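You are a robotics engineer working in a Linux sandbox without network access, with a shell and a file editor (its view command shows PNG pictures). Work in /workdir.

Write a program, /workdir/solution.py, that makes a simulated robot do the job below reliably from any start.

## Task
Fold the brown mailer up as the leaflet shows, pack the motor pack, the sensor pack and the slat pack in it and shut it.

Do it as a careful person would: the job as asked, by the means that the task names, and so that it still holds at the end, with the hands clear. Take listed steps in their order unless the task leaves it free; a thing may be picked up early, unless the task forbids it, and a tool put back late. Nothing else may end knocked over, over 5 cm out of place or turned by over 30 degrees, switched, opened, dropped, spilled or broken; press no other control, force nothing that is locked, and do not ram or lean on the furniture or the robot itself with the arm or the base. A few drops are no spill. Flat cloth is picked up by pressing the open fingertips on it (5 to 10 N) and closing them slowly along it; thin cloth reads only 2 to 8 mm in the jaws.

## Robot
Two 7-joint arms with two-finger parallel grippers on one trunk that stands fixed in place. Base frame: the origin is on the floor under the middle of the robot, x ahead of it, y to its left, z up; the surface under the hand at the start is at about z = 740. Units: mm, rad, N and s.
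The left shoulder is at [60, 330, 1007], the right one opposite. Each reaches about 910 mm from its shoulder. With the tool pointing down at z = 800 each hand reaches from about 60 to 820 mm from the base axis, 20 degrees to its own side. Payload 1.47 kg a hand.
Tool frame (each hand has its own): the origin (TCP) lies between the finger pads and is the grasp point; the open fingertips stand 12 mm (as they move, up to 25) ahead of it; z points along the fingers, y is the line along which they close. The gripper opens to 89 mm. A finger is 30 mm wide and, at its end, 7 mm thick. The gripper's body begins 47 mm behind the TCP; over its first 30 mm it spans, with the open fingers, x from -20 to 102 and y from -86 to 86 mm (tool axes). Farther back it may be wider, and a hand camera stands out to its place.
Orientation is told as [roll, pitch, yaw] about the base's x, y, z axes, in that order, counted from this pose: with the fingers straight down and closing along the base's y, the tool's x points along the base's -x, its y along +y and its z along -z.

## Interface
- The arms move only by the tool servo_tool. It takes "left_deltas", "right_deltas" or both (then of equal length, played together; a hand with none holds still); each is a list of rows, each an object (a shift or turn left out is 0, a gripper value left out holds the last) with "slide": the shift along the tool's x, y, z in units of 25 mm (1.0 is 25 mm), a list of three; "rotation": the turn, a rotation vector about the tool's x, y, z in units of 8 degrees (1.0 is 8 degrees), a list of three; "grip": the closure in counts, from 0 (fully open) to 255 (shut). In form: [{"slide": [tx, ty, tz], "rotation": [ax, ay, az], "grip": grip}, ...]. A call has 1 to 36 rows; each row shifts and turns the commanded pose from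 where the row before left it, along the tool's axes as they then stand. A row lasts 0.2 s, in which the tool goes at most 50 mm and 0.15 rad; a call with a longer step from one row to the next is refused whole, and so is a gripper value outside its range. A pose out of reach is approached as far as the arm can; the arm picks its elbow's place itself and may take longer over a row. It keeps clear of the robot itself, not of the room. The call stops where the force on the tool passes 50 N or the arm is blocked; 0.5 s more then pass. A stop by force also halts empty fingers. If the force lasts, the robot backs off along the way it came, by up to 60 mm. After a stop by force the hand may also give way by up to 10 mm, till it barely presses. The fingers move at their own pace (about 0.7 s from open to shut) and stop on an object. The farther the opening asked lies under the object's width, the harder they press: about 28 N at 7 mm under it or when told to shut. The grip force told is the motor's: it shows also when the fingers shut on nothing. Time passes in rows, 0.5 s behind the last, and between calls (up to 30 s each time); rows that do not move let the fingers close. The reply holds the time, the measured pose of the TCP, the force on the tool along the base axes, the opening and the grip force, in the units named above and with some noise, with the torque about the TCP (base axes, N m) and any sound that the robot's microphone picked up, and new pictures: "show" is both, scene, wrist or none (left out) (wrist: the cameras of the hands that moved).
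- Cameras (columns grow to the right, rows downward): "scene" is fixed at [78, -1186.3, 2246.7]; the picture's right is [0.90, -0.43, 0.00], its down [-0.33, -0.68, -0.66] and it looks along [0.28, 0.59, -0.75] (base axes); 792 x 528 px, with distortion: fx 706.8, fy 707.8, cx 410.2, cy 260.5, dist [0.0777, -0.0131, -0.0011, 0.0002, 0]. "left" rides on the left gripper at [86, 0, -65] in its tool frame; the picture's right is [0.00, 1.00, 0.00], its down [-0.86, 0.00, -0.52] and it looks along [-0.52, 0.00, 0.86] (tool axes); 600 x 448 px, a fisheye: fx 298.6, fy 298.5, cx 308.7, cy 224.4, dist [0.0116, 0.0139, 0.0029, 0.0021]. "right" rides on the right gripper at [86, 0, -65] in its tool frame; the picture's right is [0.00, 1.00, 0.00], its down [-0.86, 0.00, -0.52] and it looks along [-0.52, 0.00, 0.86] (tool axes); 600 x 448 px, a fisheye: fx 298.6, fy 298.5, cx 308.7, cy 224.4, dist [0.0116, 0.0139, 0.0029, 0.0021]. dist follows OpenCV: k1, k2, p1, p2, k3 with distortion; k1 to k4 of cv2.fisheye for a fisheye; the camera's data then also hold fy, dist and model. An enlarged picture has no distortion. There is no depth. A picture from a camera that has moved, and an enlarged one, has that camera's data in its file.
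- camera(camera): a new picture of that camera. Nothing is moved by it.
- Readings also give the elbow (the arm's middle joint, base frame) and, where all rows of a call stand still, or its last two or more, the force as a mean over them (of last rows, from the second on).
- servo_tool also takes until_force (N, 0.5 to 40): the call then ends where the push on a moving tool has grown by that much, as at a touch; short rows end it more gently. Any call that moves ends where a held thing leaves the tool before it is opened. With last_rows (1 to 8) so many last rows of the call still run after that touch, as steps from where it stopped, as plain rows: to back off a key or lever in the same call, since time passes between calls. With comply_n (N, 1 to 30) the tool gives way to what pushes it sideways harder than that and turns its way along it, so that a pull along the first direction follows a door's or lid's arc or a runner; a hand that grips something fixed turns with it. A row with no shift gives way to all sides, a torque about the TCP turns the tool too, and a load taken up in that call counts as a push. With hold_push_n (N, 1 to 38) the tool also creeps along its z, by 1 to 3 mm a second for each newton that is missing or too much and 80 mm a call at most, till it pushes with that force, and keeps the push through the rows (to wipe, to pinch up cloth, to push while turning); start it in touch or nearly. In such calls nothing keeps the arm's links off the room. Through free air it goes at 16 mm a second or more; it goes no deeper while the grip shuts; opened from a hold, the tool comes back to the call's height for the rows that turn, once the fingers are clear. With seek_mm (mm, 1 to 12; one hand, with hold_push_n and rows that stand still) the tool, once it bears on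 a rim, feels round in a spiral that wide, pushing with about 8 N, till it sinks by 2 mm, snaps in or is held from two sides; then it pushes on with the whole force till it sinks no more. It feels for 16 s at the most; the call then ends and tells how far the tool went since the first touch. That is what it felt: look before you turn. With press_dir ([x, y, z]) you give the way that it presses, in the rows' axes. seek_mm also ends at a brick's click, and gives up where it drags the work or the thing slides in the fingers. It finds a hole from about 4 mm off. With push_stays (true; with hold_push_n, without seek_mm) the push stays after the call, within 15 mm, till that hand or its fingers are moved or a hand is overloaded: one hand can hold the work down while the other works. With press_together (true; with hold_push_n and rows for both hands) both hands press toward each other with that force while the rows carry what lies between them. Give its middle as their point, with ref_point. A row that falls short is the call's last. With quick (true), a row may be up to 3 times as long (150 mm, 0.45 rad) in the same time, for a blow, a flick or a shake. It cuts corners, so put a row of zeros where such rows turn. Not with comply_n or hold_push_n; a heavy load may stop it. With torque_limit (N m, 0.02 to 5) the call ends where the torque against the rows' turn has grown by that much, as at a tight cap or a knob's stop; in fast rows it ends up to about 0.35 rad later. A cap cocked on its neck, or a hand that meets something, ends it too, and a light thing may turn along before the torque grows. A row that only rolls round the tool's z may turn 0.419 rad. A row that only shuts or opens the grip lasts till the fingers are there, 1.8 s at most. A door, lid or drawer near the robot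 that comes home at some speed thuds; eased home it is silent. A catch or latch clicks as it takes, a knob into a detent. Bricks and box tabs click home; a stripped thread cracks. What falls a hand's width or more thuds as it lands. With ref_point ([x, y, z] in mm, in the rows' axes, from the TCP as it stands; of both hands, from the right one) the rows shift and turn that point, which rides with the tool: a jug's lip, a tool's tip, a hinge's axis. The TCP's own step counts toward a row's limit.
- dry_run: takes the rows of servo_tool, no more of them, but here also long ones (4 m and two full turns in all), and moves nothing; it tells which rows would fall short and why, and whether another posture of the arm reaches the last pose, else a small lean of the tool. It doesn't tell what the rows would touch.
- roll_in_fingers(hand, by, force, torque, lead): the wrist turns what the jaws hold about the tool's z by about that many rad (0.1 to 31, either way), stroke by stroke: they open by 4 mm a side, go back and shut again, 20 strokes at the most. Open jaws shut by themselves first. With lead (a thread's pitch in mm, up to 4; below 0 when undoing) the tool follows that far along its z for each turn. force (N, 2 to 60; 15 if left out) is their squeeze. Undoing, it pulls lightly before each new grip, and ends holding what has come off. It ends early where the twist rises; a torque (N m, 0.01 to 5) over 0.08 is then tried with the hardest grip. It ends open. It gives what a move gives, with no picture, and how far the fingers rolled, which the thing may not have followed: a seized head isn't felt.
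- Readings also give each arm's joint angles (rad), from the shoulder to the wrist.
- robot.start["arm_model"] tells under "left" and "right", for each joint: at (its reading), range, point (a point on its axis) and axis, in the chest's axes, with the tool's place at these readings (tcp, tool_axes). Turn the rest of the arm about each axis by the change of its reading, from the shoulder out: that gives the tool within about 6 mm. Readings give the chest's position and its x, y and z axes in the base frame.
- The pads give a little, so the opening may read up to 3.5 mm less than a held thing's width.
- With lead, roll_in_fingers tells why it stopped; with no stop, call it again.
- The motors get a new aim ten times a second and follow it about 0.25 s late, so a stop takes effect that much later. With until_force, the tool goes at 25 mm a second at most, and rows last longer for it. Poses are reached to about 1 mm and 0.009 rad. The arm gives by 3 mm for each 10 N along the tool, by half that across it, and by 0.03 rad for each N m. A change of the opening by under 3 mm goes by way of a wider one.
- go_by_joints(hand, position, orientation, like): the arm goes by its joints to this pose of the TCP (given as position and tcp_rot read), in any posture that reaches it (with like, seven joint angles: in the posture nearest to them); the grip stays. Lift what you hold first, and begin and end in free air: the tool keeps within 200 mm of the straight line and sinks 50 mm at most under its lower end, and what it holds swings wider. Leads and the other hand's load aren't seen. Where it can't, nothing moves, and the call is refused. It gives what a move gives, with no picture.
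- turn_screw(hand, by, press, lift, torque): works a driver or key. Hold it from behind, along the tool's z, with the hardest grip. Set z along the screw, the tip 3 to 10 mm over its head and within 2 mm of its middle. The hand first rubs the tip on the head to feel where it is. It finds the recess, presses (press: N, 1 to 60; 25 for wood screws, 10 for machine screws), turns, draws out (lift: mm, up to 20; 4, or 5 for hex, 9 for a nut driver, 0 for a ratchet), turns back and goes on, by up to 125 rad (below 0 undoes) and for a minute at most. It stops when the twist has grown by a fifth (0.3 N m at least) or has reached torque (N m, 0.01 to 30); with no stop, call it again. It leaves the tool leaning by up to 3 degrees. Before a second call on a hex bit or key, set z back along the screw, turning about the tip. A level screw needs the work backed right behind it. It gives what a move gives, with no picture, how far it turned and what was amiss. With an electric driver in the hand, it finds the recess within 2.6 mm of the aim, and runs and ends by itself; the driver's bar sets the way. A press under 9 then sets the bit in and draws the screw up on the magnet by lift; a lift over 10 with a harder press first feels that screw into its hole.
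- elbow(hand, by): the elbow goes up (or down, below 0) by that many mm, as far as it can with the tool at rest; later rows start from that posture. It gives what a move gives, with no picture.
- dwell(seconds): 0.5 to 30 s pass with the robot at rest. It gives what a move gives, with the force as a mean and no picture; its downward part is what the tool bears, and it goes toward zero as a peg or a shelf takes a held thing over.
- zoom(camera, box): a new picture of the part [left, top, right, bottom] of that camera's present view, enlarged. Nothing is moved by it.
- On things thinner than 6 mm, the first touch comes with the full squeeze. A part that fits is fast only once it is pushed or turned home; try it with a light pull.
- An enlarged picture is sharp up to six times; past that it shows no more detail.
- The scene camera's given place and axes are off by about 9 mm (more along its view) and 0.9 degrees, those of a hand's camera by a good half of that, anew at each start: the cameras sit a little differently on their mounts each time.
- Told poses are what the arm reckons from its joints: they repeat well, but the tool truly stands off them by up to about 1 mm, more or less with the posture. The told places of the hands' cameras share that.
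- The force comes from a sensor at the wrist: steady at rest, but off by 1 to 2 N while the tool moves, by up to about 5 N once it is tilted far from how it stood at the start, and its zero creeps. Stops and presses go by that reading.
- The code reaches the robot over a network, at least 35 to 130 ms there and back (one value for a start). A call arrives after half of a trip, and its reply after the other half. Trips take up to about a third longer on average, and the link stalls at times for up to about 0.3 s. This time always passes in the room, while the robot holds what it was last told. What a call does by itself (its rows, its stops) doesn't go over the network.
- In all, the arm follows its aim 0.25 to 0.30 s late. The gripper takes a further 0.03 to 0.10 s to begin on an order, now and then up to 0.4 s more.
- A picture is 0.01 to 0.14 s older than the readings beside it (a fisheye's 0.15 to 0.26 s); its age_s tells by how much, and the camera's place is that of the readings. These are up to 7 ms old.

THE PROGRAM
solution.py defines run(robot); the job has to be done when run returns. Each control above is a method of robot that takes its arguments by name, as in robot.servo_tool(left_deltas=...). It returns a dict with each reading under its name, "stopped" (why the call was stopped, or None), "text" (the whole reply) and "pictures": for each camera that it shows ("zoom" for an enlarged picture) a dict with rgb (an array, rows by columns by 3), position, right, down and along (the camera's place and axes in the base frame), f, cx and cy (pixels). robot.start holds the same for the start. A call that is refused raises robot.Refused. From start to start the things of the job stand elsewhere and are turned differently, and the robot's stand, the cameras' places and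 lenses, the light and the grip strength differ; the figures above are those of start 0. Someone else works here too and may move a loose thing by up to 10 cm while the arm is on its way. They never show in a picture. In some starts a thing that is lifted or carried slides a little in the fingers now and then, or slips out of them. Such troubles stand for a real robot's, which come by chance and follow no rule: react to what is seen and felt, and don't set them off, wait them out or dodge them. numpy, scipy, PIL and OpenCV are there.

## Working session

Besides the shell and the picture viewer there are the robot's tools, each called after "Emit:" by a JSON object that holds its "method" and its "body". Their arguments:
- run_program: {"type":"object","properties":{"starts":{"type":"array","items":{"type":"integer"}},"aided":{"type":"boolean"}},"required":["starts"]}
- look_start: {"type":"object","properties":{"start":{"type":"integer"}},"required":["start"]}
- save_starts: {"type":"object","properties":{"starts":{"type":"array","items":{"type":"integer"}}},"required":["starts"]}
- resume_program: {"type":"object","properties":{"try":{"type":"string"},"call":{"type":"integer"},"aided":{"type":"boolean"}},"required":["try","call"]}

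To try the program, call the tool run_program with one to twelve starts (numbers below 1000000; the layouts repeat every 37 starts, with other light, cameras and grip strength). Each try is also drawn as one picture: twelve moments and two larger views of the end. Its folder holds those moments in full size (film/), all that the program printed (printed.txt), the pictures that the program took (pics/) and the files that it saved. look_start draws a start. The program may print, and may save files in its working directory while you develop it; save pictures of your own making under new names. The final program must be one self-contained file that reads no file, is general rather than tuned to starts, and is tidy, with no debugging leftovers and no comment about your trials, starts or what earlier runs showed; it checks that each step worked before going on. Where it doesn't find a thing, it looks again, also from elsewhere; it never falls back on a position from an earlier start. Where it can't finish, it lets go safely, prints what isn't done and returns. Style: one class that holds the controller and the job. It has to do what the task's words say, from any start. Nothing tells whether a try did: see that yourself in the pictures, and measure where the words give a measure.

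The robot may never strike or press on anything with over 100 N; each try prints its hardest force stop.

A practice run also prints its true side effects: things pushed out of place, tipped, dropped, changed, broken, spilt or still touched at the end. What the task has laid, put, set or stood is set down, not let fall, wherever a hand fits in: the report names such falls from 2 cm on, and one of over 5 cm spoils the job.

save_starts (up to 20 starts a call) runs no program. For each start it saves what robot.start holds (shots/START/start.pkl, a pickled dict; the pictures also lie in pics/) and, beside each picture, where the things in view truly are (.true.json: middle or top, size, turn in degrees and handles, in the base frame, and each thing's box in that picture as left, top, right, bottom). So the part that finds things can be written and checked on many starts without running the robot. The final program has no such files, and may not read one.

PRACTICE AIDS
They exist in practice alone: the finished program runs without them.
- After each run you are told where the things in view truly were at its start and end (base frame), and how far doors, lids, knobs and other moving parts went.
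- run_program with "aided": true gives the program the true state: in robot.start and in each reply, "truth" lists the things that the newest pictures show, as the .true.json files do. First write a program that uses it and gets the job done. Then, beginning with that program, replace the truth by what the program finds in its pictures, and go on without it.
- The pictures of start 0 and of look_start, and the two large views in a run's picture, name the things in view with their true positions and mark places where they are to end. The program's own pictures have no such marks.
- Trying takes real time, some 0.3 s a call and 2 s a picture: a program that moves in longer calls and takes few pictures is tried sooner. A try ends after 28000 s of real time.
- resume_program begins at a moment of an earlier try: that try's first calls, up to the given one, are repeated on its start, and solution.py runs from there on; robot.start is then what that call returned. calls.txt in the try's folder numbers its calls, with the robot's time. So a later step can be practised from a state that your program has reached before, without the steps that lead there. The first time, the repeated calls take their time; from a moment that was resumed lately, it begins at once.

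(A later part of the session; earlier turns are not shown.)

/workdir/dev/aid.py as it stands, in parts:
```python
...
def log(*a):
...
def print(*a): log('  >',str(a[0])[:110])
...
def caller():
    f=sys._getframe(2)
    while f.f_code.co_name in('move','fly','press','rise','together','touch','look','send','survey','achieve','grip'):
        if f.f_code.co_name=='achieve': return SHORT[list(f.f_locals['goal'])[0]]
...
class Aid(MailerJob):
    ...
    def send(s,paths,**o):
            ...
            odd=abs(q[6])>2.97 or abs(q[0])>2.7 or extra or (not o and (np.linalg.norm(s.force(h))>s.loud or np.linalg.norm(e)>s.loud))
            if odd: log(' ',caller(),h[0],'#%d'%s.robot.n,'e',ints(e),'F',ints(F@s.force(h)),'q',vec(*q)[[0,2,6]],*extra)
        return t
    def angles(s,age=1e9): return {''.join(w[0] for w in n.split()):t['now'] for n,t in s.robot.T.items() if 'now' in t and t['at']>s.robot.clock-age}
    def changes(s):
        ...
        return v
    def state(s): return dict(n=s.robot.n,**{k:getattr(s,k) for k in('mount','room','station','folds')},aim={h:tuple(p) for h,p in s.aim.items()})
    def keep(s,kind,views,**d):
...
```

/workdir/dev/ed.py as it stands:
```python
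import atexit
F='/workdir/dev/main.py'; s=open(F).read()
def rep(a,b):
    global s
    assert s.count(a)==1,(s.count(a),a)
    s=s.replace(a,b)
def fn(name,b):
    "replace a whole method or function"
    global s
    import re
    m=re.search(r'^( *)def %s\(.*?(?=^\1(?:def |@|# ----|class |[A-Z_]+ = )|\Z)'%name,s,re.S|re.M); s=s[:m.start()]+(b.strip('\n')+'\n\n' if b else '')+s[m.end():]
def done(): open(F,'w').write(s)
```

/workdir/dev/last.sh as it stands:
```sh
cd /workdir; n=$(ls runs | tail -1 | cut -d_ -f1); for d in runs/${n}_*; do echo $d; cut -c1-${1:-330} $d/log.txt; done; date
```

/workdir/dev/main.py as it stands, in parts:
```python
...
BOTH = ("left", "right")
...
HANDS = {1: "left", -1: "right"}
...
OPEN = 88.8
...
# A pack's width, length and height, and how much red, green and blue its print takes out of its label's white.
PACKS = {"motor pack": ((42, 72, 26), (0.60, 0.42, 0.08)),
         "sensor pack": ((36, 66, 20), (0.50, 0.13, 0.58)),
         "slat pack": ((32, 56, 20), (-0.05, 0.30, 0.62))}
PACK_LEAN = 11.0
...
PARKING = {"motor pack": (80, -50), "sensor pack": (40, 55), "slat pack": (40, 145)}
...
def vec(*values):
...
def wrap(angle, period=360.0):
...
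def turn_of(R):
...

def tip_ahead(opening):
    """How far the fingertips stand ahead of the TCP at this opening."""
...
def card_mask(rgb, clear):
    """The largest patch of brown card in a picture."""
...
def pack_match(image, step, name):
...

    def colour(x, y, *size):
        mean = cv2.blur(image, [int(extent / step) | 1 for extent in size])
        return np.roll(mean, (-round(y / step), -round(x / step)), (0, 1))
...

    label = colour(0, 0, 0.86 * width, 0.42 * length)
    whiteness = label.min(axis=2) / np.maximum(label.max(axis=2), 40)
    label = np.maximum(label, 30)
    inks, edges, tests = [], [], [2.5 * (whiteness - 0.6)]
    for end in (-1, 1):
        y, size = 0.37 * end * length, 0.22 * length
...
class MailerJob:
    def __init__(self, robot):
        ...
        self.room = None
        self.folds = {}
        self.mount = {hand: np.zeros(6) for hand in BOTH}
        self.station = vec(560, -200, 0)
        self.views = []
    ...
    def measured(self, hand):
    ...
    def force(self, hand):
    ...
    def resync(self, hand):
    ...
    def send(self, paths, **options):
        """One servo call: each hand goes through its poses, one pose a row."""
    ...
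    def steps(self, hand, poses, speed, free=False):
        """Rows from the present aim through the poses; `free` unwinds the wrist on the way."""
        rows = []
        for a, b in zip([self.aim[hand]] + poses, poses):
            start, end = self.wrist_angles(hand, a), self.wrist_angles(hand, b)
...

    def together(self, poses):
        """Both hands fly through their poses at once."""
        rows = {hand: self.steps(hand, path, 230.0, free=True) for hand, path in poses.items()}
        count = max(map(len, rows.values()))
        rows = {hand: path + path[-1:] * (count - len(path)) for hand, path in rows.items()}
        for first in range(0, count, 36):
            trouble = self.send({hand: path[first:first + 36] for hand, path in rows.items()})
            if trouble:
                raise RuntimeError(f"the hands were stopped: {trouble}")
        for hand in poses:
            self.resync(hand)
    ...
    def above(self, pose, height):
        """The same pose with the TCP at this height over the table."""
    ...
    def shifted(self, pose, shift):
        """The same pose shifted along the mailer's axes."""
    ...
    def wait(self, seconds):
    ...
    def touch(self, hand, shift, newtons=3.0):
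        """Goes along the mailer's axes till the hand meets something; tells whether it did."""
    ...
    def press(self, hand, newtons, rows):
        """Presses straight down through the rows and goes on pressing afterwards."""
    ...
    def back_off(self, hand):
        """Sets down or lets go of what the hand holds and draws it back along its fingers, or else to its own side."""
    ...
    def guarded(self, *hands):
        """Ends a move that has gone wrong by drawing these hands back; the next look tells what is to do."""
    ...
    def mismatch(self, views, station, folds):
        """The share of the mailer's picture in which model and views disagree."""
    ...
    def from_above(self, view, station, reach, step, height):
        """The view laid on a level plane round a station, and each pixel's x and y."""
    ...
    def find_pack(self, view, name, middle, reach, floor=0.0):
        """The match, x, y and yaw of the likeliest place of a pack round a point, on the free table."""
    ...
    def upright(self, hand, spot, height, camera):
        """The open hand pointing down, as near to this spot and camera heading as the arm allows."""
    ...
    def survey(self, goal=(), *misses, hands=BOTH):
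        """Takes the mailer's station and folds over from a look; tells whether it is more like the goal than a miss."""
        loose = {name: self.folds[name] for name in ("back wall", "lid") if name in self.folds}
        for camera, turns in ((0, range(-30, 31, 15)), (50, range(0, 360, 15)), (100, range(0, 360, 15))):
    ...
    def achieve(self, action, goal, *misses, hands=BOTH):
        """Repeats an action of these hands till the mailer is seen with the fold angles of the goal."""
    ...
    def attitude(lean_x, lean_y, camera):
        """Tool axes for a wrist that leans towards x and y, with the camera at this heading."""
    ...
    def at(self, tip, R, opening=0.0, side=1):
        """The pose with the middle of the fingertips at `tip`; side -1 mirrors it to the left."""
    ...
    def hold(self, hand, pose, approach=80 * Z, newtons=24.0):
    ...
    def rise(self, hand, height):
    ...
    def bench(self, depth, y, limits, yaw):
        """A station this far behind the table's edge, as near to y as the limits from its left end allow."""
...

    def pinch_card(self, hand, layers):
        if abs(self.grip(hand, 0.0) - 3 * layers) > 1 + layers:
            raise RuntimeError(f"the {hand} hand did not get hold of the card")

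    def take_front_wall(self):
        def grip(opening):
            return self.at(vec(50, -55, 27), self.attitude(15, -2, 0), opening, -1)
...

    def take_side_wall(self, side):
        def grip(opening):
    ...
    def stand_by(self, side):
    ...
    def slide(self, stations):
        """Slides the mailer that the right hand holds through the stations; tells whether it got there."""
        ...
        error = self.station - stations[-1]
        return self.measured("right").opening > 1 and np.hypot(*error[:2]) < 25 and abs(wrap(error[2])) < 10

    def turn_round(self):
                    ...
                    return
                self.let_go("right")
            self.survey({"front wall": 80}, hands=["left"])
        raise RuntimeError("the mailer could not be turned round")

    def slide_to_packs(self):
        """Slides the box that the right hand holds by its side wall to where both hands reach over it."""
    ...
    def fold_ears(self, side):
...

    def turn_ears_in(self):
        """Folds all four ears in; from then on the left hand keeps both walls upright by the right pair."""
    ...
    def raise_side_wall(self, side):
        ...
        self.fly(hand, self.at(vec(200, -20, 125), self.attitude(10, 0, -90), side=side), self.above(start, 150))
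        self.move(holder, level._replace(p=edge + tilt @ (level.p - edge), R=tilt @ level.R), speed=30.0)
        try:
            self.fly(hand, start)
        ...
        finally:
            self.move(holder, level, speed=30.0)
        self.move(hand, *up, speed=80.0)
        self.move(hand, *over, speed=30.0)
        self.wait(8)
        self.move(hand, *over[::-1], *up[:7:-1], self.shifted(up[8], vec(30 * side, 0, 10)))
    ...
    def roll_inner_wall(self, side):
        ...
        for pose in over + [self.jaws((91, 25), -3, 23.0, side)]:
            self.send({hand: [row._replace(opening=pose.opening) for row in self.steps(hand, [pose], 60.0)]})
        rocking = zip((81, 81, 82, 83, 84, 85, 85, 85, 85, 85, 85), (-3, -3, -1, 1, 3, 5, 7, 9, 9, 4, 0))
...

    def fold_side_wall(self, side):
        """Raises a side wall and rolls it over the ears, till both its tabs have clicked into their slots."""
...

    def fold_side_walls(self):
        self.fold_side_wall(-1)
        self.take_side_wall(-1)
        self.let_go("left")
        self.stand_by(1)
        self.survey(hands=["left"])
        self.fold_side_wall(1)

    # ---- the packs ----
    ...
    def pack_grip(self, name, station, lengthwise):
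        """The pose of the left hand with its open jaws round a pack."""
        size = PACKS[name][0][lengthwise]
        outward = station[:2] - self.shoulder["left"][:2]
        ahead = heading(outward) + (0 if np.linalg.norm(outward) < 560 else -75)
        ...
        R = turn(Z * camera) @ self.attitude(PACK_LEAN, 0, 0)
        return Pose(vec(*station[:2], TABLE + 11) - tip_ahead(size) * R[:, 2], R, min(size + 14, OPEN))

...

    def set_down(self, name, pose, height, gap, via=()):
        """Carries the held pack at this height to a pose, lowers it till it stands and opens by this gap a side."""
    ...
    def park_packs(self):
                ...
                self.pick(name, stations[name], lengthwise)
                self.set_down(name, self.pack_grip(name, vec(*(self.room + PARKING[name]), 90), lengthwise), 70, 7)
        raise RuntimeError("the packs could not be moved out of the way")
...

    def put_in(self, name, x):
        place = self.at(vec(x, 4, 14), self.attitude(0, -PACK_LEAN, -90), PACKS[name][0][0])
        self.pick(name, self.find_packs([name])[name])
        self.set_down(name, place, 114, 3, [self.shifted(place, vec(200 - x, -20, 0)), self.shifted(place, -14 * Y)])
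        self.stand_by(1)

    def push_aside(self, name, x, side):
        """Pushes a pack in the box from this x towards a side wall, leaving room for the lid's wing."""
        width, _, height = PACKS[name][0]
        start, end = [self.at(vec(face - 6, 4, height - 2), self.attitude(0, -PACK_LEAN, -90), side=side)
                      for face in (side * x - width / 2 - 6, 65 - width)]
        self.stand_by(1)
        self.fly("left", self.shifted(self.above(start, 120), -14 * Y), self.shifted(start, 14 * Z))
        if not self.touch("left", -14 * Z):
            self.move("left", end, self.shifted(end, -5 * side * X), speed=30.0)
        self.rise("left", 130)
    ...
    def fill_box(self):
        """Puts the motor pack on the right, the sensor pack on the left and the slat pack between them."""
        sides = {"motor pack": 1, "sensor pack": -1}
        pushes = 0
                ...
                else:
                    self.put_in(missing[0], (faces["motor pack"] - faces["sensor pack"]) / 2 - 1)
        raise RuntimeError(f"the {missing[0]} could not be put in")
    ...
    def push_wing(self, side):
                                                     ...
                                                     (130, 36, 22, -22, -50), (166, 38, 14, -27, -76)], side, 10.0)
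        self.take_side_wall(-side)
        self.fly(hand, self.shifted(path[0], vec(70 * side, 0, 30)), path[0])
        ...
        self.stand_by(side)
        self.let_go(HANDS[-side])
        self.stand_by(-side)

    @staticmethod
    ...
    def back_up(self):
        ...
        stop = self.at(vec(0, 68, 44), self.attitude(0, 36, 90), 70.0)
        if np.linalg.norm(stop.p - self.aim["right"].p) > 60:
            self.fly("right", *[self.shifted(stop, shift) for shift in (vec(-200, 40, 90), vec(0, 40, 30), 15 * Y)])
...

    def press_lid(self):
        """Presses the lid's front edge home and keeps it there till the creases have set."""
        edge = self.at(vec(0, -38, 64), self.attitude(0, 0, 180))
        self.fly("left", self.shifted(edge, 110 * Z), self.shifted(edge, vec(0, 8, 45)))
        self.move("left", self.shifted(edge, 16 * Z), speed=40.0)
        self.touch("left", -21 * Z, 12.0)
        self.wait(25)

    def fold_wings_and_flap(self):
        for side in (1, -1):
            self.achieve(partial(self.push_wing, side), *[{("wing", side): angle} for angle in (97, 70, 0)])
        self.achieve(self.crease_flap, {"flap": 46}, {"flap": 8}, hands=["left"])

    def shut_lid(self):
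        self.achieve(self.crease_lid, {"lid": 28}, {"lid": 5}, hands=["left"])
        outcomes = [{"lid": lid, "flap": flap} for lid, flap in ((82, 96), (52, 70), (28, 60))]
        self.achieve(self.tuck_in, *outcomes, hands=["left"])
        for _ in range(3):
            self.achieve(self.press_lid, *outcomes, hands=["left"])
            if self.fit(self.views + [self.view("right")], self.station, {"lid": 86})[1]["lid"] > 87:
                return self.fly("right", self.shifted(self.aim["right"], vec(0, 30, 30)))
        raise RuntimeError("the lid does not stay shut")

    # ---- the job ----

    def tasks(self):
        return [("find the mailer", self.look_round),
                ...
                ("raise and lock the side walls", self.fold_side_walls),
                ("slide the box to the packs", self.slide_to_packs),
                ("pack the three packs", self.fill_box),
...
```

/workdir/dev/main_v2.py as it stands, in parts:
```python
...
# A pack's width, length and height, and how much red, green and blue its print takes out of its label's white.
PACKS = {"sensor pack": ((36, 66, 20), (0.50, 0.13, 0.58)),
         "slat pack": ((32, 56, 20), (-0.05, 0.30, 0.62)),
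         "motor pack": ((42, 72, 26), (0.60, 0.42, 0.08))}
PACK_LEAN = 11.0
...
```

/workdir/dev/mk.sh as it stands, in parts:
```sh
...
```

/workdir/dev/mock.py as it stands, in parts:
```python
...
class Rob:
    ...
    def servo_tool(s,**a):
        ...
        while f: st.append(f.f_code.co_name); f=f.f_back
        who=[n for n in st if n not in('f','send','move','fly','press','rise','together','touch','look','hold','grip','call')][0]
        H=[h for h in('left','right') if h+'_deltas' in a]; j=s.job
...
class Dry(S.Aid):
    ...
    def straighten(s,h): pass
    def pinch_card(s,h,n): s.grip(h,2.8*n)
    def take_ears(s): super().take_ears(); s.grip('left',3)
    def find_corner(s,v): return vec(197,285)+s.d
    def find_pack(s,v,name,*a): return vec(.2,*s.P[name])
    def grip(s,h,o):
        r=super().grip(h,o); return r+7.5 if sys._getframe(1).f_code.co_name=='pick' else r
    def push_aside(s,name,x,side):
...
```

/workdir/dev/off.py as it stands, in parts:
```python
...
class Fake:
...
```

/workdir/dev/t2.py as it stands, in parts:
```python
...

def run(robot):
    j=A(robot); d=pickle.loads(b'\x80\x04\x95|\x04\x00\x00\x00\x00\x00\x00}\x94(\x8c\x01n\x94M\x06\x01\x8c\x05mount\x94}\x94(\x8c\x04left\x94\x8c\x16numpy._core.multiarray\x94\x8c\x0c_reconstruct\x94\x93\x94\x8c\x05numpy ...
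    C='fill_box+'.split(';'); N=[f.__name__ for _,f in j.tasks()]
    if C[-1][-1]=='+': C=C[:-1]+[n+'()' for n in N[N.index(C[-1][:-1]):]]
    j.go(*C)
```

View /workdir/pics/a.png

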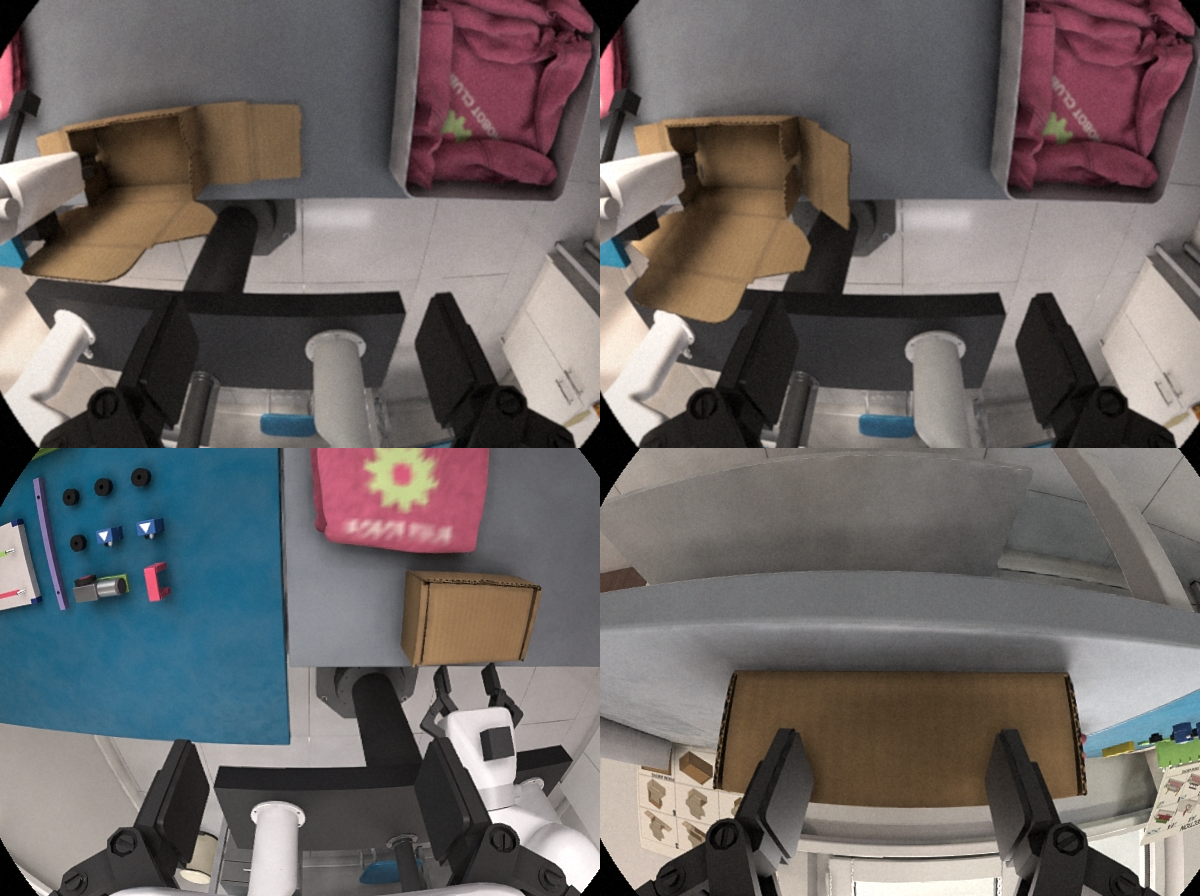

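```bash
cd /workdir/dev && python3 - <<'E'
from off import *
import glob
for f in sorted(glob.glob('../runs/053*/*lidcheck.pkl')):
    j,V,d=job(f); j.folds.update({'back wall':91,'front wall':88})
    L=np.arange(73,98,3); m=[j.mismatch(V[1:],j.station,{'lid':l,'flap':179-l}) for l in L]
    print(f[12:25],d['T']['lid']['now'],L[np.argmin(m)],(100*vec(*m)).round(1))
from ov import *
j,V,d=job('../runs/053_start25/v192_low.pkl'); ims=show(j,V,d['state']['station'],d['state']['folds']); print(d['state']['folds'])
fs=sorted(glob.glob('../runs/053_start24/*inside.pkl'))
for f in fs[3],fs[6]:
    j,V,d=job(f); j.station=d['state']['station']
    for v in V:
        print([(j.find_pack(v,n,j.station,420,2.8)-np.r_[0,j.station]).round(2).tolist() for n in list(PACKS)[1:]])
    ims.append(np.hstack([cv2.resize(np.uint8(j.from_above(v,j.station,100,1.,23)[0]),(300,300)) for v in V]))
cv2.imwrite('../pics/a.png',np.hstack([np.vstack([ims[0],np.zeros((152,600,3),np.uint8)]),np.vstack(ims[1:])])[...,::-1])
E
```

```text
start23/v416_ 82.9 73 [2.7 2.7 2.7 2.7 2.7 2.7 2.8 2.7 2.7]
start23/v425_ 91.1 91 [2.9 2.9 2.9 2.9 2.9 2.9 2.8 2.8 2.8]
start23/v426_ 91.1 91 [3.  3.  3.  3.  3.  3.  2.8 2.9 2.9]
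start23/v435_ 91.3 91 [3.  3.  3.  3.  3.  3.  2.9 2.9 2.9]
start23/v436_ 91.3 91 [3.  3.  3.  3.  3.  3.  2.8 2.9 2.9]
start23/v445_ 91.3 91 [3.2 3.2 3.2 3.2 3.2 3.2 3.  3.1 3.1]
start24/v425_ 81.1 82 [6.  6.  5.8 3.7 6.5 7.3 7.3 7.3 7.3]
start24/v434_ 91.3 88 [11.  11.  10.8  8.4  5.7  5.   5.   5.   5. ]
start31/v392_ 75.8 73 [ 7.8  7.8  7.8  7.8 10.2 10.7 10.7 10.7 10.7]
start31/v401_ 77.0 73 [ 7.9  7.9  7.9  8.  10.6 11.1 11.1 11.2 11.2]
start31/v402_ 77.0 73 [ 8.   8.   8.   8.  10.6 11.2 11.2 11.2 11.2]
start31/v411_ 91.1 94 [11.2 11.2 11.2 11.1  8.7  8.2  8.1  8.1  8.1]
start31/v412_ 91.1 97 [11.2 11.2 11.2 11.2  8.8  8.2  8.2  8.1  8.1]
start31/v421_ 91.1 88 [11.7 11.7 11.7 11.7  9.3  8.8  8.8  8.8  8.8]
start9/v431_l 75.2 73 [3.2 3.2 3.2 3.2 3.2 6.2 5.9 5.9 5.9]
start9/v440_l 85.5 85 [3.8 3.8 3.8 3.8 3.7 5.9 5.5 5.5 5.5]
start9/v441_l 85.5 85 [3.7 3.7 3.7 3.7 3.6 5.9 5.5 5.5 5.5]
start9/v450_l 91.3 88 [6.7 6.7 6.7 6.7 6.6 3.6 3.9 3.9 3.8]
start9/v451_l 91.3 88 [6.7 6.7 6.7 6.7 6.7 3.6 3.9 3.9 3.9]
start9/v460_l 91.3 88 [7.  7.  7.  7.  7.  4.  4.2 4.2 4.2]
{'back wall': np.float64(80.60812531069881), 'lid': np.float64(-0.20414887478519692), 'front wall': np.float64(87.65820168949148), ('front ear', 1): np.float64(92.0), ('back ear', 1): np.float64(88.06121321761995), ('front ear', -1): np.float64(92.0), ('back ear', -1): np.float64(88.029881308245), ('outer wall', -1): np.float64(51.41071181764617), ('wall top', -1): np.float64(42.00000315628234), ('inner wall', -1): np.float64(2.4316781976123796)}
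[[0.16, -7.03, 2.04, -1.9], [0.41, -32.0, 388.0, 0.1]]
[[0.15, -7.0, -25.0, 0.1], [0.07, -38.72, 48.87, 62.1]]
[[0.12, -7.0, -47.97, -1.92], [0.27, 29.99, 38.52, 73.08]]
[[0.1, -6.0, -36.0, -5.92], [0.24, -7.93, -2.07, -3.92]]
```

View /workdir/pics/a.png

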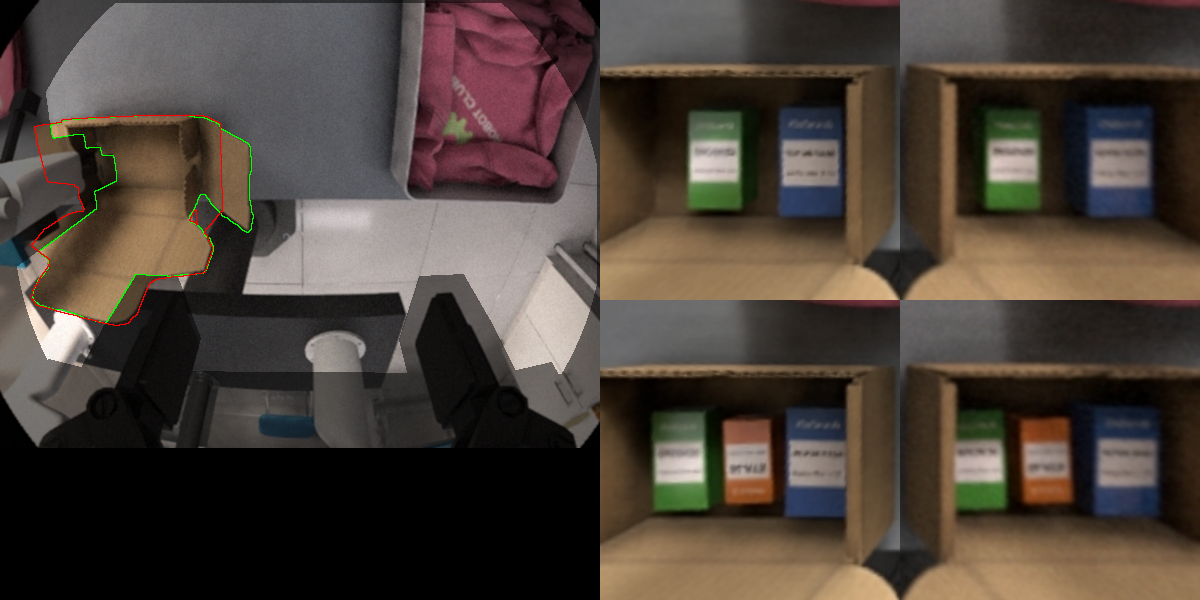

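```bash
cd /workdir/dev && cp main.py main_v3.py && python3 - <<'E'
from ed import *
rep('''    def colour(x, y, *size):
        mean = cv2.blur(image, [int''','''    def colour(x, y, *size, source=image):
        mean = cv2.blur(source, [int''')
rep('''    label = colour(0, 0, 0.86 * width, 0.42 * length)
    whiteness = label.min(axis=2) / np.maximum(label.max(axis=2), 40)
    label = np.maximum(label, 30)
    inks, edges, tests = [], [], [2.5 * (whiteness - 0.6)]
''','''    label = np.maximum(colour(0, 0, 0.86 * width, 0.42 * length), 30)
    weakest, strongest = [[colour(side * 0.2 * width, 0, 0.4 * width, 0.36 * length, source=channel) for side in (-1, 1)]
                          for channel in (image.min(axis=2), image.max(axis=2))]
    whiteness = np.minimum(*weakest) / np.maximum(np.maximum(*strongest), 40)
    inks, edges, tests = [], [], [2.5 * (whiteness - 0.53)]
''')
rep('''PACKS = {"motor pack": ((42, 72, 26), (0.60, 0.42, 0.08)),
         "sensor pack": ((36, 66, 20), (0.50, 0.13, 0.58)),
         "slat pack": ((32, 56, 20), (-0.05, 0.30, 0.62))}''','''PACKS = {"sensor pack": ((36, 66, 20), (0.50, 0.13, 0.58)),
         "slat pack": ((32, 56, 20), (-0.05, 0.30, 0.62)),
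         "motor pack": ((42, 72, 26), (0.60, 0.42, 0.08))}''')
done()
E
cat > s6.py <<'E'
"all saved in-box views: per view match and error"
from off import *
import glob
bad=0;M=[]
for f in sorted(sum([glob.glob(f'../runs/{p}*/*inside.pkl') for p in sys.argv[1:]],[])):
    if 'start22/v[345]' in f or ('053_start22' in f and f.split('/v')[1]>'31'): continue
    j,V,d=job(f); j.station=d['state']['station']
    for n in PACKS:
        R=[j.find_pack(v,n,j.station,420,2.8) for v in V]; E=[np.abs(r[1:3]-d['T'][n]['centre'][:2]).max() for r in R]
        b=int(R[1][0]>R[0][0]); M.append(R[b][0])
        if E[b]>4.5 or any(e>12 and r[0]>.03 for e,r in zip(E,R)) or R[b][0]<.1: print(f[8:25],n,[(round(r[0],2),round(e)) for e,r in zip(E,R)])
print(np.percentile(M,[0,5,50,100]))
E
python3 s6.py 052 053 | sed 's/np.float64//g'; python3 s3.py; sed -n 1,30p s4.py
```

```text
052_start26/v285_ sensor pack [((0.28), 0), ((0.08), 12)]
053_start22/v290_ slat pack [((0.29), 2), ((0.04), 481)]
053_start22/v303_ slat pack [((0.29), 1), ((0.03), 463)]
053_start22/v303_ motor pack [((0.2), 0), ((0.05), 240)]
053_start24/v338_ slat pack [((0.42), 5), ((0.02), 242)]
053_start9/v286_p slat pack [((0.39), 5), ((0.01), 247)]
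053_start9/v286_p motor pack [((0.15), 3), ((0.17), 5)]
053_start9/v305_p sensor pack [((0.3), 3), ((0.08), 12)]
[0.1  0.13 0.25 0.45]
20 slat pack 0.043 [-6.  4.] 1 [ 41. -68.]
31 slat pack 0.042 [-2.  4.] 2 [ 165. -109.]
31 motor pack 0.012 [-53. -54.] -85 [146. -80.]
33 sensor pack 0.001 [95.  4.] -75 [ 164. -167.]
33 slat pack 0.005 [  71. -205.] 24 [ 134. -285.]
33 motor pack -0.000 [ 66. 573.] -81 [125. 304.]
105 motor pack 0.017 [-59. -58.] -85 [140. -80.]
142 motor pack 0.023 [-48.  12.] 13 [151. -26.]
179 motor pack 0.020 [-54. -60.] -85 [145. -80.]
2.2749855518341064 [0.   0.04 0.18 0.43]
from off import *
import glob
for f in sorted(glob.glob(sys.argv[1])):
    j,V,d=job(f); r=j.find_pack(V[0],d['name'],d['middle'],d['reach']); t=d['T'][d['name']]
    print(f[-30:],d['name'],'%.3f'%r[0],np.r_[r[1:3]-t['centre'][:2],wrap(r[3]-t['yaw'],180)])
```

```bash
cd /workdir/dev && python3 - <<'E'
from ed import *
fn('force','''
    def pinches(self, hand, layers=None):
        """Whether this hand's jaws are shut on card, or on so many layers of it."""
        opening = self.measured(hand).opening
        return self.aim[hand].opening == 0 and (abs(opening - 3 * layers) < 1 + layers if layers else opening > 1.5)
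''')
fn('move','''
    def play(self, rows):
        """Sends the rows of one hand or both; a stop that only tells of a moving hand's lost touch is passed over."""
        holders = [hand for hand in BOTH if hand not in rows and self.pinches(hand)]
        while count := max(map(len, rows.values())):
            rows = {hand: path + path[-1:] * (count - len(path)) for hand, path in rows.items()}
            trouble, done = self.send({hand: path[:36] for hand, path in rows.items()}), 36
            if not all(map(self.pinches, holders)):
                raise RuntimeError("the mailer slipped out of the jaws")
            if trouble and "left the tool" not in trouble:
                raise RuntimeError(f"a move ended early ({trouble})")
            if trouble:
                gaps = [[apart(row, self.aim[hand]) for row in path[:36]] for hand, path in rows.items()]
                done = min(np.argmin(np.sum(gaps, axis=0)) + 1, count - 1)
            rows = {hand: self.steps(hand, path[done:], 240.0) for hand, path in rows.items()}

    def move(self, hand, *poses, speed=120.0):
        self.play({hand: self.steps(hand, poses, speed)})
''')
fn('fly','')
fn('together','''
    def together(self, poses):
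        """These hands go through their poses at once, in free air."""
        self.play({hand: self.steps(hand, path, 230.0, free=True) for hand, path in poses.items()})
        for hand in poses:
            self.resync(hand)

    def fly(self, hand, *poses):
        self.together({hand: poses})
''')
rep('for a, b in zip([self.aim[hand]] + poses, poses):','for a, b in zip([self.aim[hand], *poses], poses):')
rep('''def tip_ahead(opening):''','''def apart(a, b):
    """How far two poses are apart, a degree counted as a millimetre."""
    return np.linalg.norm(a.p - b.p) + np.linalg.norm(turn_of(a.R.T @ b.R))


def tip_ahead(opening):''')
rep('''        self.folds = {}
''','''        self.folds = {}
        self.springy = {"back wall", "lid"}
''')
rep('for name in ("back wall", "lid") if name in self.folds}','for name in sorted(self.springy) if name in self.folds}')
fn('pinch_card','''
    def pinch_card(self, hand, layers):
        self.grip(hand, 0.0)
        if not self.pinches(hand, layers):
            raise RuntimeError(f"the {hand} hand did not get hold of the card")
''')
fn('take_side_wall','''
    def hold_side_wall(self, side):
        """Sees to it that the hand on this side holds the box by its side wall."""
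        def grip(opening):
            return self.at(vec(85, -12, 34), self.attitude(0, -25, -90), opening, side)

        hand = HANDS[side]
        for attempt in range(4):
            if self.pinches(hand, 3) and apart(self.aim[hand], grip(0.0)) < 14:
                return
            if self.pinches(hand) or attempt:
                self.back_off(hand)
                self.stand_by(side)
                self.survey(hands=[hand])
            with suppress(RuntimeError):
                self.fly(hand, self.shifted(grip(36.0), vec(0, -35, 85)), grip(36.0))
                self.move(hand, grip(16.0))
                self.grip(hand, 0.0)
        raise RuntimeError(f"the {hand} hand did not get hold of the box")
''')
rep('''        return self.measured("right").opening > 1 and np''','''        return self.pinches("right") and np''')
fn('slide_to_packs','''
    def slide_box(self, y=40.0, limits=(-400, -245)):
        """Slides the box along the table's edge, by default to where both hands reach over it beside the packs."""
        for _ in range(3):
            self.hold_side_wall(-1)
            self.fly("left", self.upright("left", self.room + (40, 100), 280, 0))
            if self.slide([self.bench(75, y, limits, self.yaw + wrap(90 - self.yaw))]):
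                return self.let_go(-1)
        raise RuntimeError("the box could not be slid along the table")
''')
rep('self.slide_to_packs),','self.slide_box),')
fn('let_go','''
    def release(self, hand):
        self.grip(hand, 36.0)
        self.fly(hand, self.shifted(self.above(self.aim[hand], 130), -20 * Y))

    def let_go(self, side):
        self.release(HANDS[side])
        self.stand_by(side)
''')
rep('''                    return
                self.let_go("right")''','''                    return
                self.release("right")''')
fn('turn_ears_in','''
    def hold_walls_upright(self):
        """Sees to it that the left hand keeps front and back wall upright by their right ears."""
        for _ in range(4):
            if self.pinches("left", 1) and self.folds["back wall"] + self.folds["lid"] > 86:
                return
            if not self.pinches("right", 1):
                self.let_go(1)
                self.survey({"back wall": 78, "front wall": 82})
                self.stand_by(-1)
            with self.guarded("left"):
                if not self.pinches("right", 1):
                    self.take_front_wall()
                self.nudge_back_wall()
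                self.take_ears()
            self.let_go(-1)
            self.survey({"back wall": 86, "front wall": 88}, hands=["right"])
        raise RuntimeError("the back wall does not stay upright")

    def turn_ears_in(self):
        self.turn_round()
        self.fold_ears(1)
        self.hold_walls_upright()
        self.fold_ears(-1)
''')
rep('''        self.move(holder, level._replace(p=edge + tilt @ (level.p - edge), R=tilt @ level.R), speed=30.0)
''','''        if self.folds.get(("outer wall", side), 0) < 20:
            self.move(holder, level._replace(p=edge + tilt @ (level.p - edge), R=tilt @ level.R), speed=30.0)
''')
rep('''            self.move(holder, level, speed=30.0)
''','''            self.move(holder, level, speed=30.0)
        if not self.pinches(holder):
            raise RuntimeError("the mailer slipped out of the jaws")
''')
rep('''            self.send({hand: [row._replace(opening=pose.opening) for row in self.steps(hand, [pose], 60.0)]})''',
'''            self.play({hand: [row._replace(opening=pose.opening) for row in self.steps(hand, [pose], 60.0)]})''')
fn('fold_side_wall','''
    def fold_side_wall(self, side, hold):
        """Raises a side wall and rolls it over the ears till its tabs are in their slots; the other hand holds."""
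        hands = [HANDS[side]]
        flat, unbroken, raised, sprung, hooked, locked = [
            {("outer wall", side): outer, ("wall top", side): top, ("inner wall", side): inner}
            for outer, top, inner in ((0, 0, 0), (45, 14, 2), (50, 54, 5), (50, 58, 46), (90, 80, 100), (90, 91, 89))]

        def stand_up():
            hold()
            self.raise_side_wall(side)

        def lock():
            hold()
            self.clicks = 0
            self.roll_inner_wall(side)
            if self.survey(hooked, sprung, raised, hands=hands):
                for newtons in (27, 33, 38):
                    self.seat_tabs(side, newtons)
                    if self.clicks >= 2:
                        return

        self.achieve(stand_up, raised, unbroken, flat, hands=hands)
        self.achieve(lock, locked, sprung, raised, hands=hands)
        self.folds.update({**locked, "back wall": 90})
        self.springy.discard("back wall")
''')
fn('fold_side_walls','''
    def fold_side_walls(self):
        self.fold_side_wall(-1, self.hold_walls_upright)
        self.hold_side_wall(-1)
        self.let_go(1)
        self.survey(hands=["left"])
        self.fold_side_wall(1, partial(self.hold_side_wall, -1))
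''')
rep('''        self.take_side_wall(-side)''','''        self.hold_side_wall(-side)''')
rep('''        self.let_go(HANDS[-side])
        self.stand_by(-side)
''','''        self.let_go(-side)
''')
rep('''        size = PACKS[name][0][lengthwise]
        outward''','''        size, height = PACKS[name][0][lengthwise], PACKS[name][0][2]
        outward''')
rep('TABLE + 11) - tip_ahead(size)','TABLE + height - 9.5) - tip_ahead(size)')
fn('put_in','''
    def put_in(self, name, x):
        """Puts a pack in the box at this x; where it lies too near the box to be taken, the box is slid away first."""
        width, _, height = PACKS[name][0]
        station = self.find_packs([name])[name]
        offset = (station - self.station)[:2]
        if np.linalg.norm(offset) < 168:
            self.slide_box(station[1] + (195 if offset[1] < -90 else -195), (-600, -160))
            self.survey()
        place = self.at(vec(x, 4, height - 6.5), self.attitude(0, -PACK_LEAN, -90), width)
        self.pick(name, station)
        beside = self.shifted(place, vec(np.sign(station[1] - self.station[1]) * 200 - x, -20, 0))
        self.set_down(name, place, 2.5, [self.shifted(beside, 88 * Z), self.shifted(place, vec(0, -14, 88))])
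        self.stand_by(1)
''')
fn('set_down','''
    def set_down(self, name, pose, gap, way):
        """Carries the held pack this way to a pose, lowers it till it stands and opens by this gap a side."""
        held, start = self.measured("left").opening, self.aim["left"]
        self.fly("left", self.shifted(start, 42 * Z), *[stop._replace(opening=start.opening) for stop in way],
                 *[self.shifted(pose, lift * Z)._replace(opening=start.opening) for lift in (way[-1].p[2] - pose.p[2], 30)])
        if self.measured("left").opening < held - 4:
            raise RuntimeError(f"the {name} slipped out of the jaws")
        self.touch("left", -38 * Z)
        if self.aim["left"].p[2] > pose.p[2] + 6:
            self.touch("left", (pose.p - self.aim["left"].p - 8) * Z, 5.0)
        self.grip("left", held + 2 * gap)
        self.rise("left", 130)
''')
rep('''                self.set_down(name, self.pack_grip(name, vec(*(self.room + PARKING[name]), 90), lengthwise), 70, 7)''',
'''                place = self.pack_grip(name, vec(*(self.room + PARKING[name]), 90), lengthwise)
                self.set_down(name, place, 7.0, [self.shifted(place, 42 * Z)])''')
rep('65 - width)]','64 - width)]')
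rep('''"""Puts the motor pack on the right, the sensor pack on the left and the slat pack between them."""''','''"""Puts the sensor pack on the left, the slat pack on the right and the motor pack between them."""''')
rep('sides = {"motor pack": 1, "sensor pack": -1}','sides = {"sensor pack": -1, "slat pack": 1}')
rep('(faces["motor pack"] - faces["sensor pack"]) / 2 - 1)','(faces["slat pack"] - faces["sensor pack"]) / 2)')
fn('press_lid','''
    def press_lid(self):
        """Presses the lid's front edge home and keeps it there till the creases have set."""
        edge = self.at(vec(0, -36, 64), self.attitude(0, 0, 180))
        self.fly("left", self.shifted(edge, 110 * Z), self.shifted(edge, vec(0, 5, 45)))
        self.move("left", self.shifted(edge, 12 * Z), speed=40.0)
        self.press("left", 14.0, [self.aim["left"]] * 20)
        self.wait(22)
        self.rise("left", 90)

    def lid_angle(self):
        """The fold angle of the nearly shut lid, seen almost edge-on from behind the box."""
        self.fly("right", self.at(vec(0, 92, 92), self.attitude(0, 36, 90), OPEN))
        self.wait(0.5)
        view = self.view("right")
        return min(range(72, 95), key=lambda lid: self.mismatch([view], self.station, {"lid": lid, "flap": 180 - lid}))
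''')
fn('shut_lid','''
    def shut_lid(self):
        self.achieve(self.crease_lid, {"lid": 28}, {"lid": 3}, hands=["left"])
        outcomes = [{"lid": lid, "flap": flap} for lid, flap in ((82, 96), (52, 70), (28, 60))]
        for _ in range(4):
            if self.folds["lid"] < 66:
                self.achieve(self.tuck_in, *outcomes, hands=["left"])
            with self.guarded("left"):
                self.press_lid()
            if self.survey(*outcomes, hands=["left"]) and self.lid_angle() > 87:
                return
        raise RuntimeError("the lid does not stay shut")
''')
rep('if np.linalg.norm(stop.p - self.aim["right"].p) > 60:','if apart(stop, self.aim["right"]) > 90:')
done()
s=open('aid.py').read()
s=s.replace("in('move','fly',","in('play','move','fly',").replace("    def angles(s,","    def force(s,h): return vec(*s.reply[h+'_ft_force'])\n    def lid_angle(s):\n        r=super().lid_angle(); log('  lid seen',r); s.keep('lidcheck',[s.view('right')],guess=s.station,folds=dict(s.folds)); return r\n    def angles(s,")
s=s.replace("for k in('mount','room','station','folds')","for k in('mount','room','station','folds','springy')")
s=s.replace("            if odd: log(","            if 'left the tool' in str(t): log(' ',caller(),h[0],'#%d'%s.robot.n,'lost',t[11:30],s.reply['left_opening'],s.reply['right_opening'])\n            elif odd: log(")
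open('aid.py','w').write(s)
s=open('mock.py').read()
s=s.replace("('f','send','move',","('f','send','play','move',").replace("    def pinch_card(s,h,n): s.grip(h,2.8*n)\n    def take_ears(s): super().take_ears(); s.grip('left',3)\n","    held={}\n    def pinches(s,h,n=None): return s.aim[h].opening==0 and s.held.get(h)\n    def lid_angle(s): s.mismatch=lambda *a:-a[2]['lid']; return S.MailerJob.lid_angle(s)\n")
s=s.replace("        r=super().grip(h,o);","        s.held[h]=o==0; r=super().grip(h,o);")
open('mock.py','w').write(s)
E
grep -n "let_go\|take_side_wall\|self.force" main.py | cut -c1-80; sh mk.sh t1; python3 mock.py 0,-100,577,-309,-150 100,0,592,-246,-61
```

```text
803:    def let_go(self, side):
846:                return self.let_go(-1)
897:                self.let_go(1)
905:            self.let_go(-1)
997:        self.let_go(1)
1155:        self.let_go(-side)
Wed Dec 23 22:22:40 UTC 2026
0,-100,577,-309,-150 797 s 340 calls
   steer right basket 8.1 
   steer left shirt 5.9 
   push_ears left shirt 2.3 
   crease_lid hands 13.3 
   tuck_in hands 10.8 
   press_lid left mailer -1.7 pad
100,0,592,-246,-61 794 s 340 calls
   steer left shirt 10.7 
   push_ears left shirt 7.4 
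   crease_lid hands 13.3 
   tuck_in hands 10.8 
   press_lid left mailer -1.7 pad
```

```bash
cd /workdir/dev && python3 - <<'E'
from ed import *
rep('''            self.fly("left", self.upright("left", self.room + (40, 100), 280, 0))
            if self.slide([self.bench(75, y, limits, self.yaw + wrap(90 - self.yaw))]):
                return self.let_go(-1)
''','''            self.fly("left", self.upright("left", self.room + (40, 100), 280, 0))
            with self.guarded("right"):
                if self.slide([self.bench(75, y, limits, self.yaw + wrap(90 - self.yaw))]):
                    return self.let_go(-1)
            self.survey(hands=["left"])
''')
done()
E
cat > rs.py <<'E'
"""rs.py (run call 'code;code;...')... [extra python file] -> solution.py resuming after those calls; 'name+' = that task and the rest"""
import sys,pickle,os,glob,numpy as np
A=sys.argv[1:]; extra=open(A.pop()).read() if len(A)%3 else 'class A(Aid): pass\n'
D=[(pickle.load(open(glob.glob(f'/workdir/runs/{run}/v{int(call):03d}_*.pkl')[0],'rb'))['state'],code) for run,call,code in zip(A[::3],A[1::3],A[2::3])]
open('/workdir/dev/t2.py','w').write(extra+f'''
def run(robot):
    j=A(robot); d,code=min(pickle.loads({pickle.dumps(D)!r}),key=lambda d:sum(np.linalg.norm(d[0]['aim'][h][0]-j.aim[h].p) for h in BOTH))
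    j.robot.n=d.pop('n'); j.__dict__.update(d); j.aim={{h:Pose(*p) for h,p in j.aim.items()}}
    C=code.split(';'); N=[f.__name__ for _,f in j.tasks()]
    if C[-1][-1]=='+': C=C[:-1]+[n+'()' for n in N[N.index(C[-1][:-1]):]]
    j.go(*C)
''')
os.system('sh /workdir/dev/mk.sh t2')
E
cd ..; python3 dev/rs.py 053_start25 192 'fold_side_walls+' 053_start22 290 'fill_box+'
```

```text
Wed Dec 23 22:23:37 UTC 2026
```

Emit:
{"method": "resume_program", "body": {"try": "053_start25", "call": 192, "aided": true}}

```text
start 25: the program ran to its end; ended at 1134 s after 358 calls; force stops 0; side effects: none; picture: runs/054_start25/film.png
truly, at the start (base frame, mm): brown mailer middle [515.0, -118.0, 741.0], turned -100.0 degrees; motor pack middle [461.0, 123.0, 753.0], turned -174.0 degrees; brown mailer inside top [519.0, -119.0, 743.0], turned -100.0 degrees; sensor pack middle [507.0, 234.0, 750.0], turned -107.0 degrees; slat pack middle [463.0, 322.0, 750.0], turned 62.0 degrees; brown mailer front wall middle [432.0, -104.0, 741.0], turned to 0.0 degrees (shut 90.0, open 0.0); brown mailer right front ear middle [415.0, -212.0, 741.0], turned to -0.0 degrees (shut 90.0, open 0.0); brown mailer right outer wall middle [495.0, -236.0, 741.0], turned to -0.0 degrees (shut 90.0, open 0.0); brown mailer left front ear middle [451.0, 3.0, 741.0], turned to -0.0 degrees (shut 90.0, open 0.0); brown mailer right wall top middle [490.0, -269.0, 741.0], turned to 0.0 degrees (shut 90.0, open 0.0); brown mailer back wall middle [598.0, -132.0, 741.0], turned to -0.0 degrees (shut 90.0, open 0.0); brown mailer left outer wall middle [535.0, -1.0, 741.0], turned to -0.0 degrees (shut 90.0, open 0.0); brown mailer right back ear middle [579.0, -239.0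, 741.0], turned to 0.0 degrees (shut 90.0, open 0.0); brown mailer right inner wall middle [484.0, -302.0, 741.0], turned to 0.0 degrees (shut 90.0, open 0.0); brown mailer left wall top middle [540.0, 32.0, 741.0], turned to 0.0 degrees (shut 90.0, open 0.0); brown mailer left back ear middle [615.0, -25.0, 741.0], turned to 0.0 degrees (shut 90.0, open 0.0)
truly, at the end (base frame, mm): brown mailer middle [500.0, -94.0, 741.0], turned 92.0 degrees; brown mailer back wall middle [447.0, -96.0, 772.0], turned to 91.3 degrees (shut 90.0, open 0.0); brown mailer lid middle [500.0, -94.0, 800.0], turned to 91.3 degrees (shut 90.0, open 0.0); brown mailer left wall top middle [503.0, -180.0, 803.0], turned to 82.6 degrees (shut 90.0, open 0.0); brown mailer left lid wing middle [502.0, -169.0, 778.0], turned to 96.7 degrees (shut 90.0, open 0.0); brown mailer right wall top middle [497.0, -9.0, 802.0], turned to 91.6 degrees (shut 90.0, open 0.0); brown mailer right lid wing middle [497.0, -19.0, 778.0], turned to 93.6 degrees (shut 90.0, open 0.0); brown mailer left inner wall middle [503.0, -176.0, 773.0], turned to 96.7 degrees (shut 90.0, open 0.0); brown mailer right inner wall middle [497.0, -13.0, 772.0], turned to 87.7 degrees (shut 90.0, open 0.0); brown mailer left outer wall middle [503.0, -183.0, 772.0], turned to 89.6 degrees (shut 90.0, open 0.0); brown mailer right outer wall middle [497.0, -6.0, 772.0], turned to 89.5 degrees (shut 90.0, open 0.0); brown mailer tuck flap middle [552.0, -93.0, 771.0], turned to 88.2 degrees (shut 90.0, open 0.0); brown mailer left front ear middle [535.0, -178.0, 772.0], turned to 89.5 degrees (shut 90.0, open 0.0); brown mailer front wall middle [556.0, -93.0, 772.0], turned to 86.0 degrees (shut 90.0, open 0.0); folded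 pink t-shirt middle [700.0, 247.0, 771.0], turned -89.0 degrees; folded pink t-shirt middle [708.0, 252.0, 750.0], turned -91.0 degrees
truly, parts that move: brown mailer front wall turns from 90 (shut) to 0 (open) degrees: 0 at the start, 0 to 135.5 on the way, 86 at the end; brown mailer right front ear turns from 90 (shut) to 0 (open) degrees: -0 at the start, -2.2 to 160.8 on the way, 89.5 at the end; brown mailer right outer wall turns from 90 (shut) to 0 (open) degrees: -0 at the start, -0 to 90.4 on the way, 89.5 at the end; brown mailer left front ear turns from 90 (shut) to 0 (open) degrees: -0 at the start, -2.2 to 155.5 on the way, 89.5 at the end; brown mailer right wall top turns from 90 (shut) to 0 (open) degrees: 0 at the start, 0 to 99.4 on the way, 91.6 at the end; brown mailer back wall turns from 90 (shut) to 0 (open) degrees: -0 at the start, -0 to 140.7 on the way, 91.3 at the end; brown mailer left outer wall turns from 90 (shut) to 0 (open) degrees: -0 at the start, -0.1 to 91.3 on the way, 89.6 at the end; brown mailer right back ear turns from 90 (shut) to 0 (open) degrees: 0 at the start, -1.1 to 149.6 on the way, 89.5 at the end
```

```bash
cd /workdir && sh dev/last.sh 200 | grep -vE "^(packs_ins|look_round|park_packs)"
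```

```text
runs/054_start25
hold_wall #200  m8 483,-39,85   bw=81 fw=85 lbe=92 lfe=90 liw=-5 low=50 rbe=69 rfe=98 
hold_wall #224  m15,17,10 482,-39,85  e -6,-25,0 bw=90 fw=87 rbe=90 rfe=90 | l:4
low #236 MISS m4,3,23 482,-39,85    
low #248  m3,5,23 482,-39,85  e -2,-5,0  | bw:93 l:-2
lock #263  m5,9,9 482,-39,85  e 0,-4,0 liw=100 lwt=80 | l:-2
    602.0 heard: click, click
low #270  m5,8,9 482,-39,85  e 1,-3,0  | l:-1 lwt:91 liw:89
fold_side #279  m5 482,-42,85   low=90 rbe=86 
row #292  m6,7,26 481,-41,85    
    677.5 heard: click, click
lock #307  m6,10,10 481,-42,85   riw=99 rwt=80 
row #314  m6,10,10 482,-42,85   riw=87 rwt=93 
slide #320  m3 482,41,90    
   in  match 25,1,25,2,17,1 |403,36,10,0 |493,37,10,-1 |298,-4,13,0
   in -27 match 14,22,27,2,17,1 |-26,5,13,0 |493,37,10,-1 |298,-4,13,0
   in -46 match 13,12,27,2,16,1 |-46,6,13,0 |493,37,10,-1 |298,-4,13,0
    777.3 heard: thud
  set_down l #365 lost row 15 (left hand): 23.2 88.8
  > Drawing back: the slat pack slipped out of the jaws.
   in -47 match 13,13,33,13,17,1 |-46,6,13,0 |140,-15,10,-1 |298,-4,13,0
slide #383  m12 481,-15,90    
put_in #390  m3 481,-15,90    
  set_down l #397 lost row 10 (left hand): 23.2 88.8
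  > Drawing back: the slat pack slipped out of the jaws.
   in -47 match 12,13,33,3,16,0 |-46,6,13,0 |121,-13,10,0 |354,-5,13,0
slide #415  m12 481,-89,90    
put_in #422  m3 481,-89,90    
   in -47,23 match 10,13,11,24,16,1 |-47,6,13,0 |23,6,13,0 |428,-5,13,0
   in -47,47 match 10,12,8,28,15,0 |-47,6,13,0 |47,6,13,1 |428,-5,13,0
   in -46,47,0 match 10,17,11,29,13,18 |-47,6,13,0 |47,6,13,1 |0,5,16,0
rlw #482  m4,4,9 480,-91,90   liw=97 lwt=82 rlw=94 
llw #498  m4,4,9 480,-93,90   llw=97 
tf #509  m6,8 482,-93,91   tf=46 
l #525  m29,46,33,34,4,11 496,-92,91  e 1,-2,1 l=26 
  tuck_in l #529 lost row 4 (left hand):  58.8 70.0
l #537  m4,11,17 499,-94,92   l=90 tf=89 | l:83 tf:96
shut_lid #546  m4,12,18 500,-94,92    | l:83 tf:96
  lid seen 94
END 1134.1 
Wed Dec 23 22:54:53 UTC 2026
```

```bash
cd /workdir && ls runs/054_start25/pics/*left.png | tail -7 | tr '\n' ' '; cd dev && python3 - <<'E'
from off import *
import glob,json
fs=sorted(glob.glob('../runs/054_start25/pics/*left.png'))[-5:-3]
j,V,d=job('../runs/054_start25/v509_tf.pkl'); ims=[]
for f in fs:
    a=cv2.imread(f)[...,::-1].copy(); m=card_mask(a,V[0].clear); a[cv2.morphologyEx(np.uint8(m),cv2.MORPH_GRADIENT,np.ones((2,2),np.uint8))>0]=(0,255,0); ims.append(a)
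from ov import *
for f in('v383_slide','v307_lock'):
    j,V,d=job(f'../runs/054_start25/{f}.pkl'); ims+=show(j,V,d['state']['station'],d['state']['folds'])
save(ims)
E
```

```text
runs/054_start25/pics/546_left.png runs/054_start25/pics/558_left.png runs/054_start25/pics/568_left.png runs/054_start25/pics/571_left.png runs/054_start25/pics/574_left.png runs/054_start25/pics/586_left.png runs/054_start25/pics/595_left.png 
```

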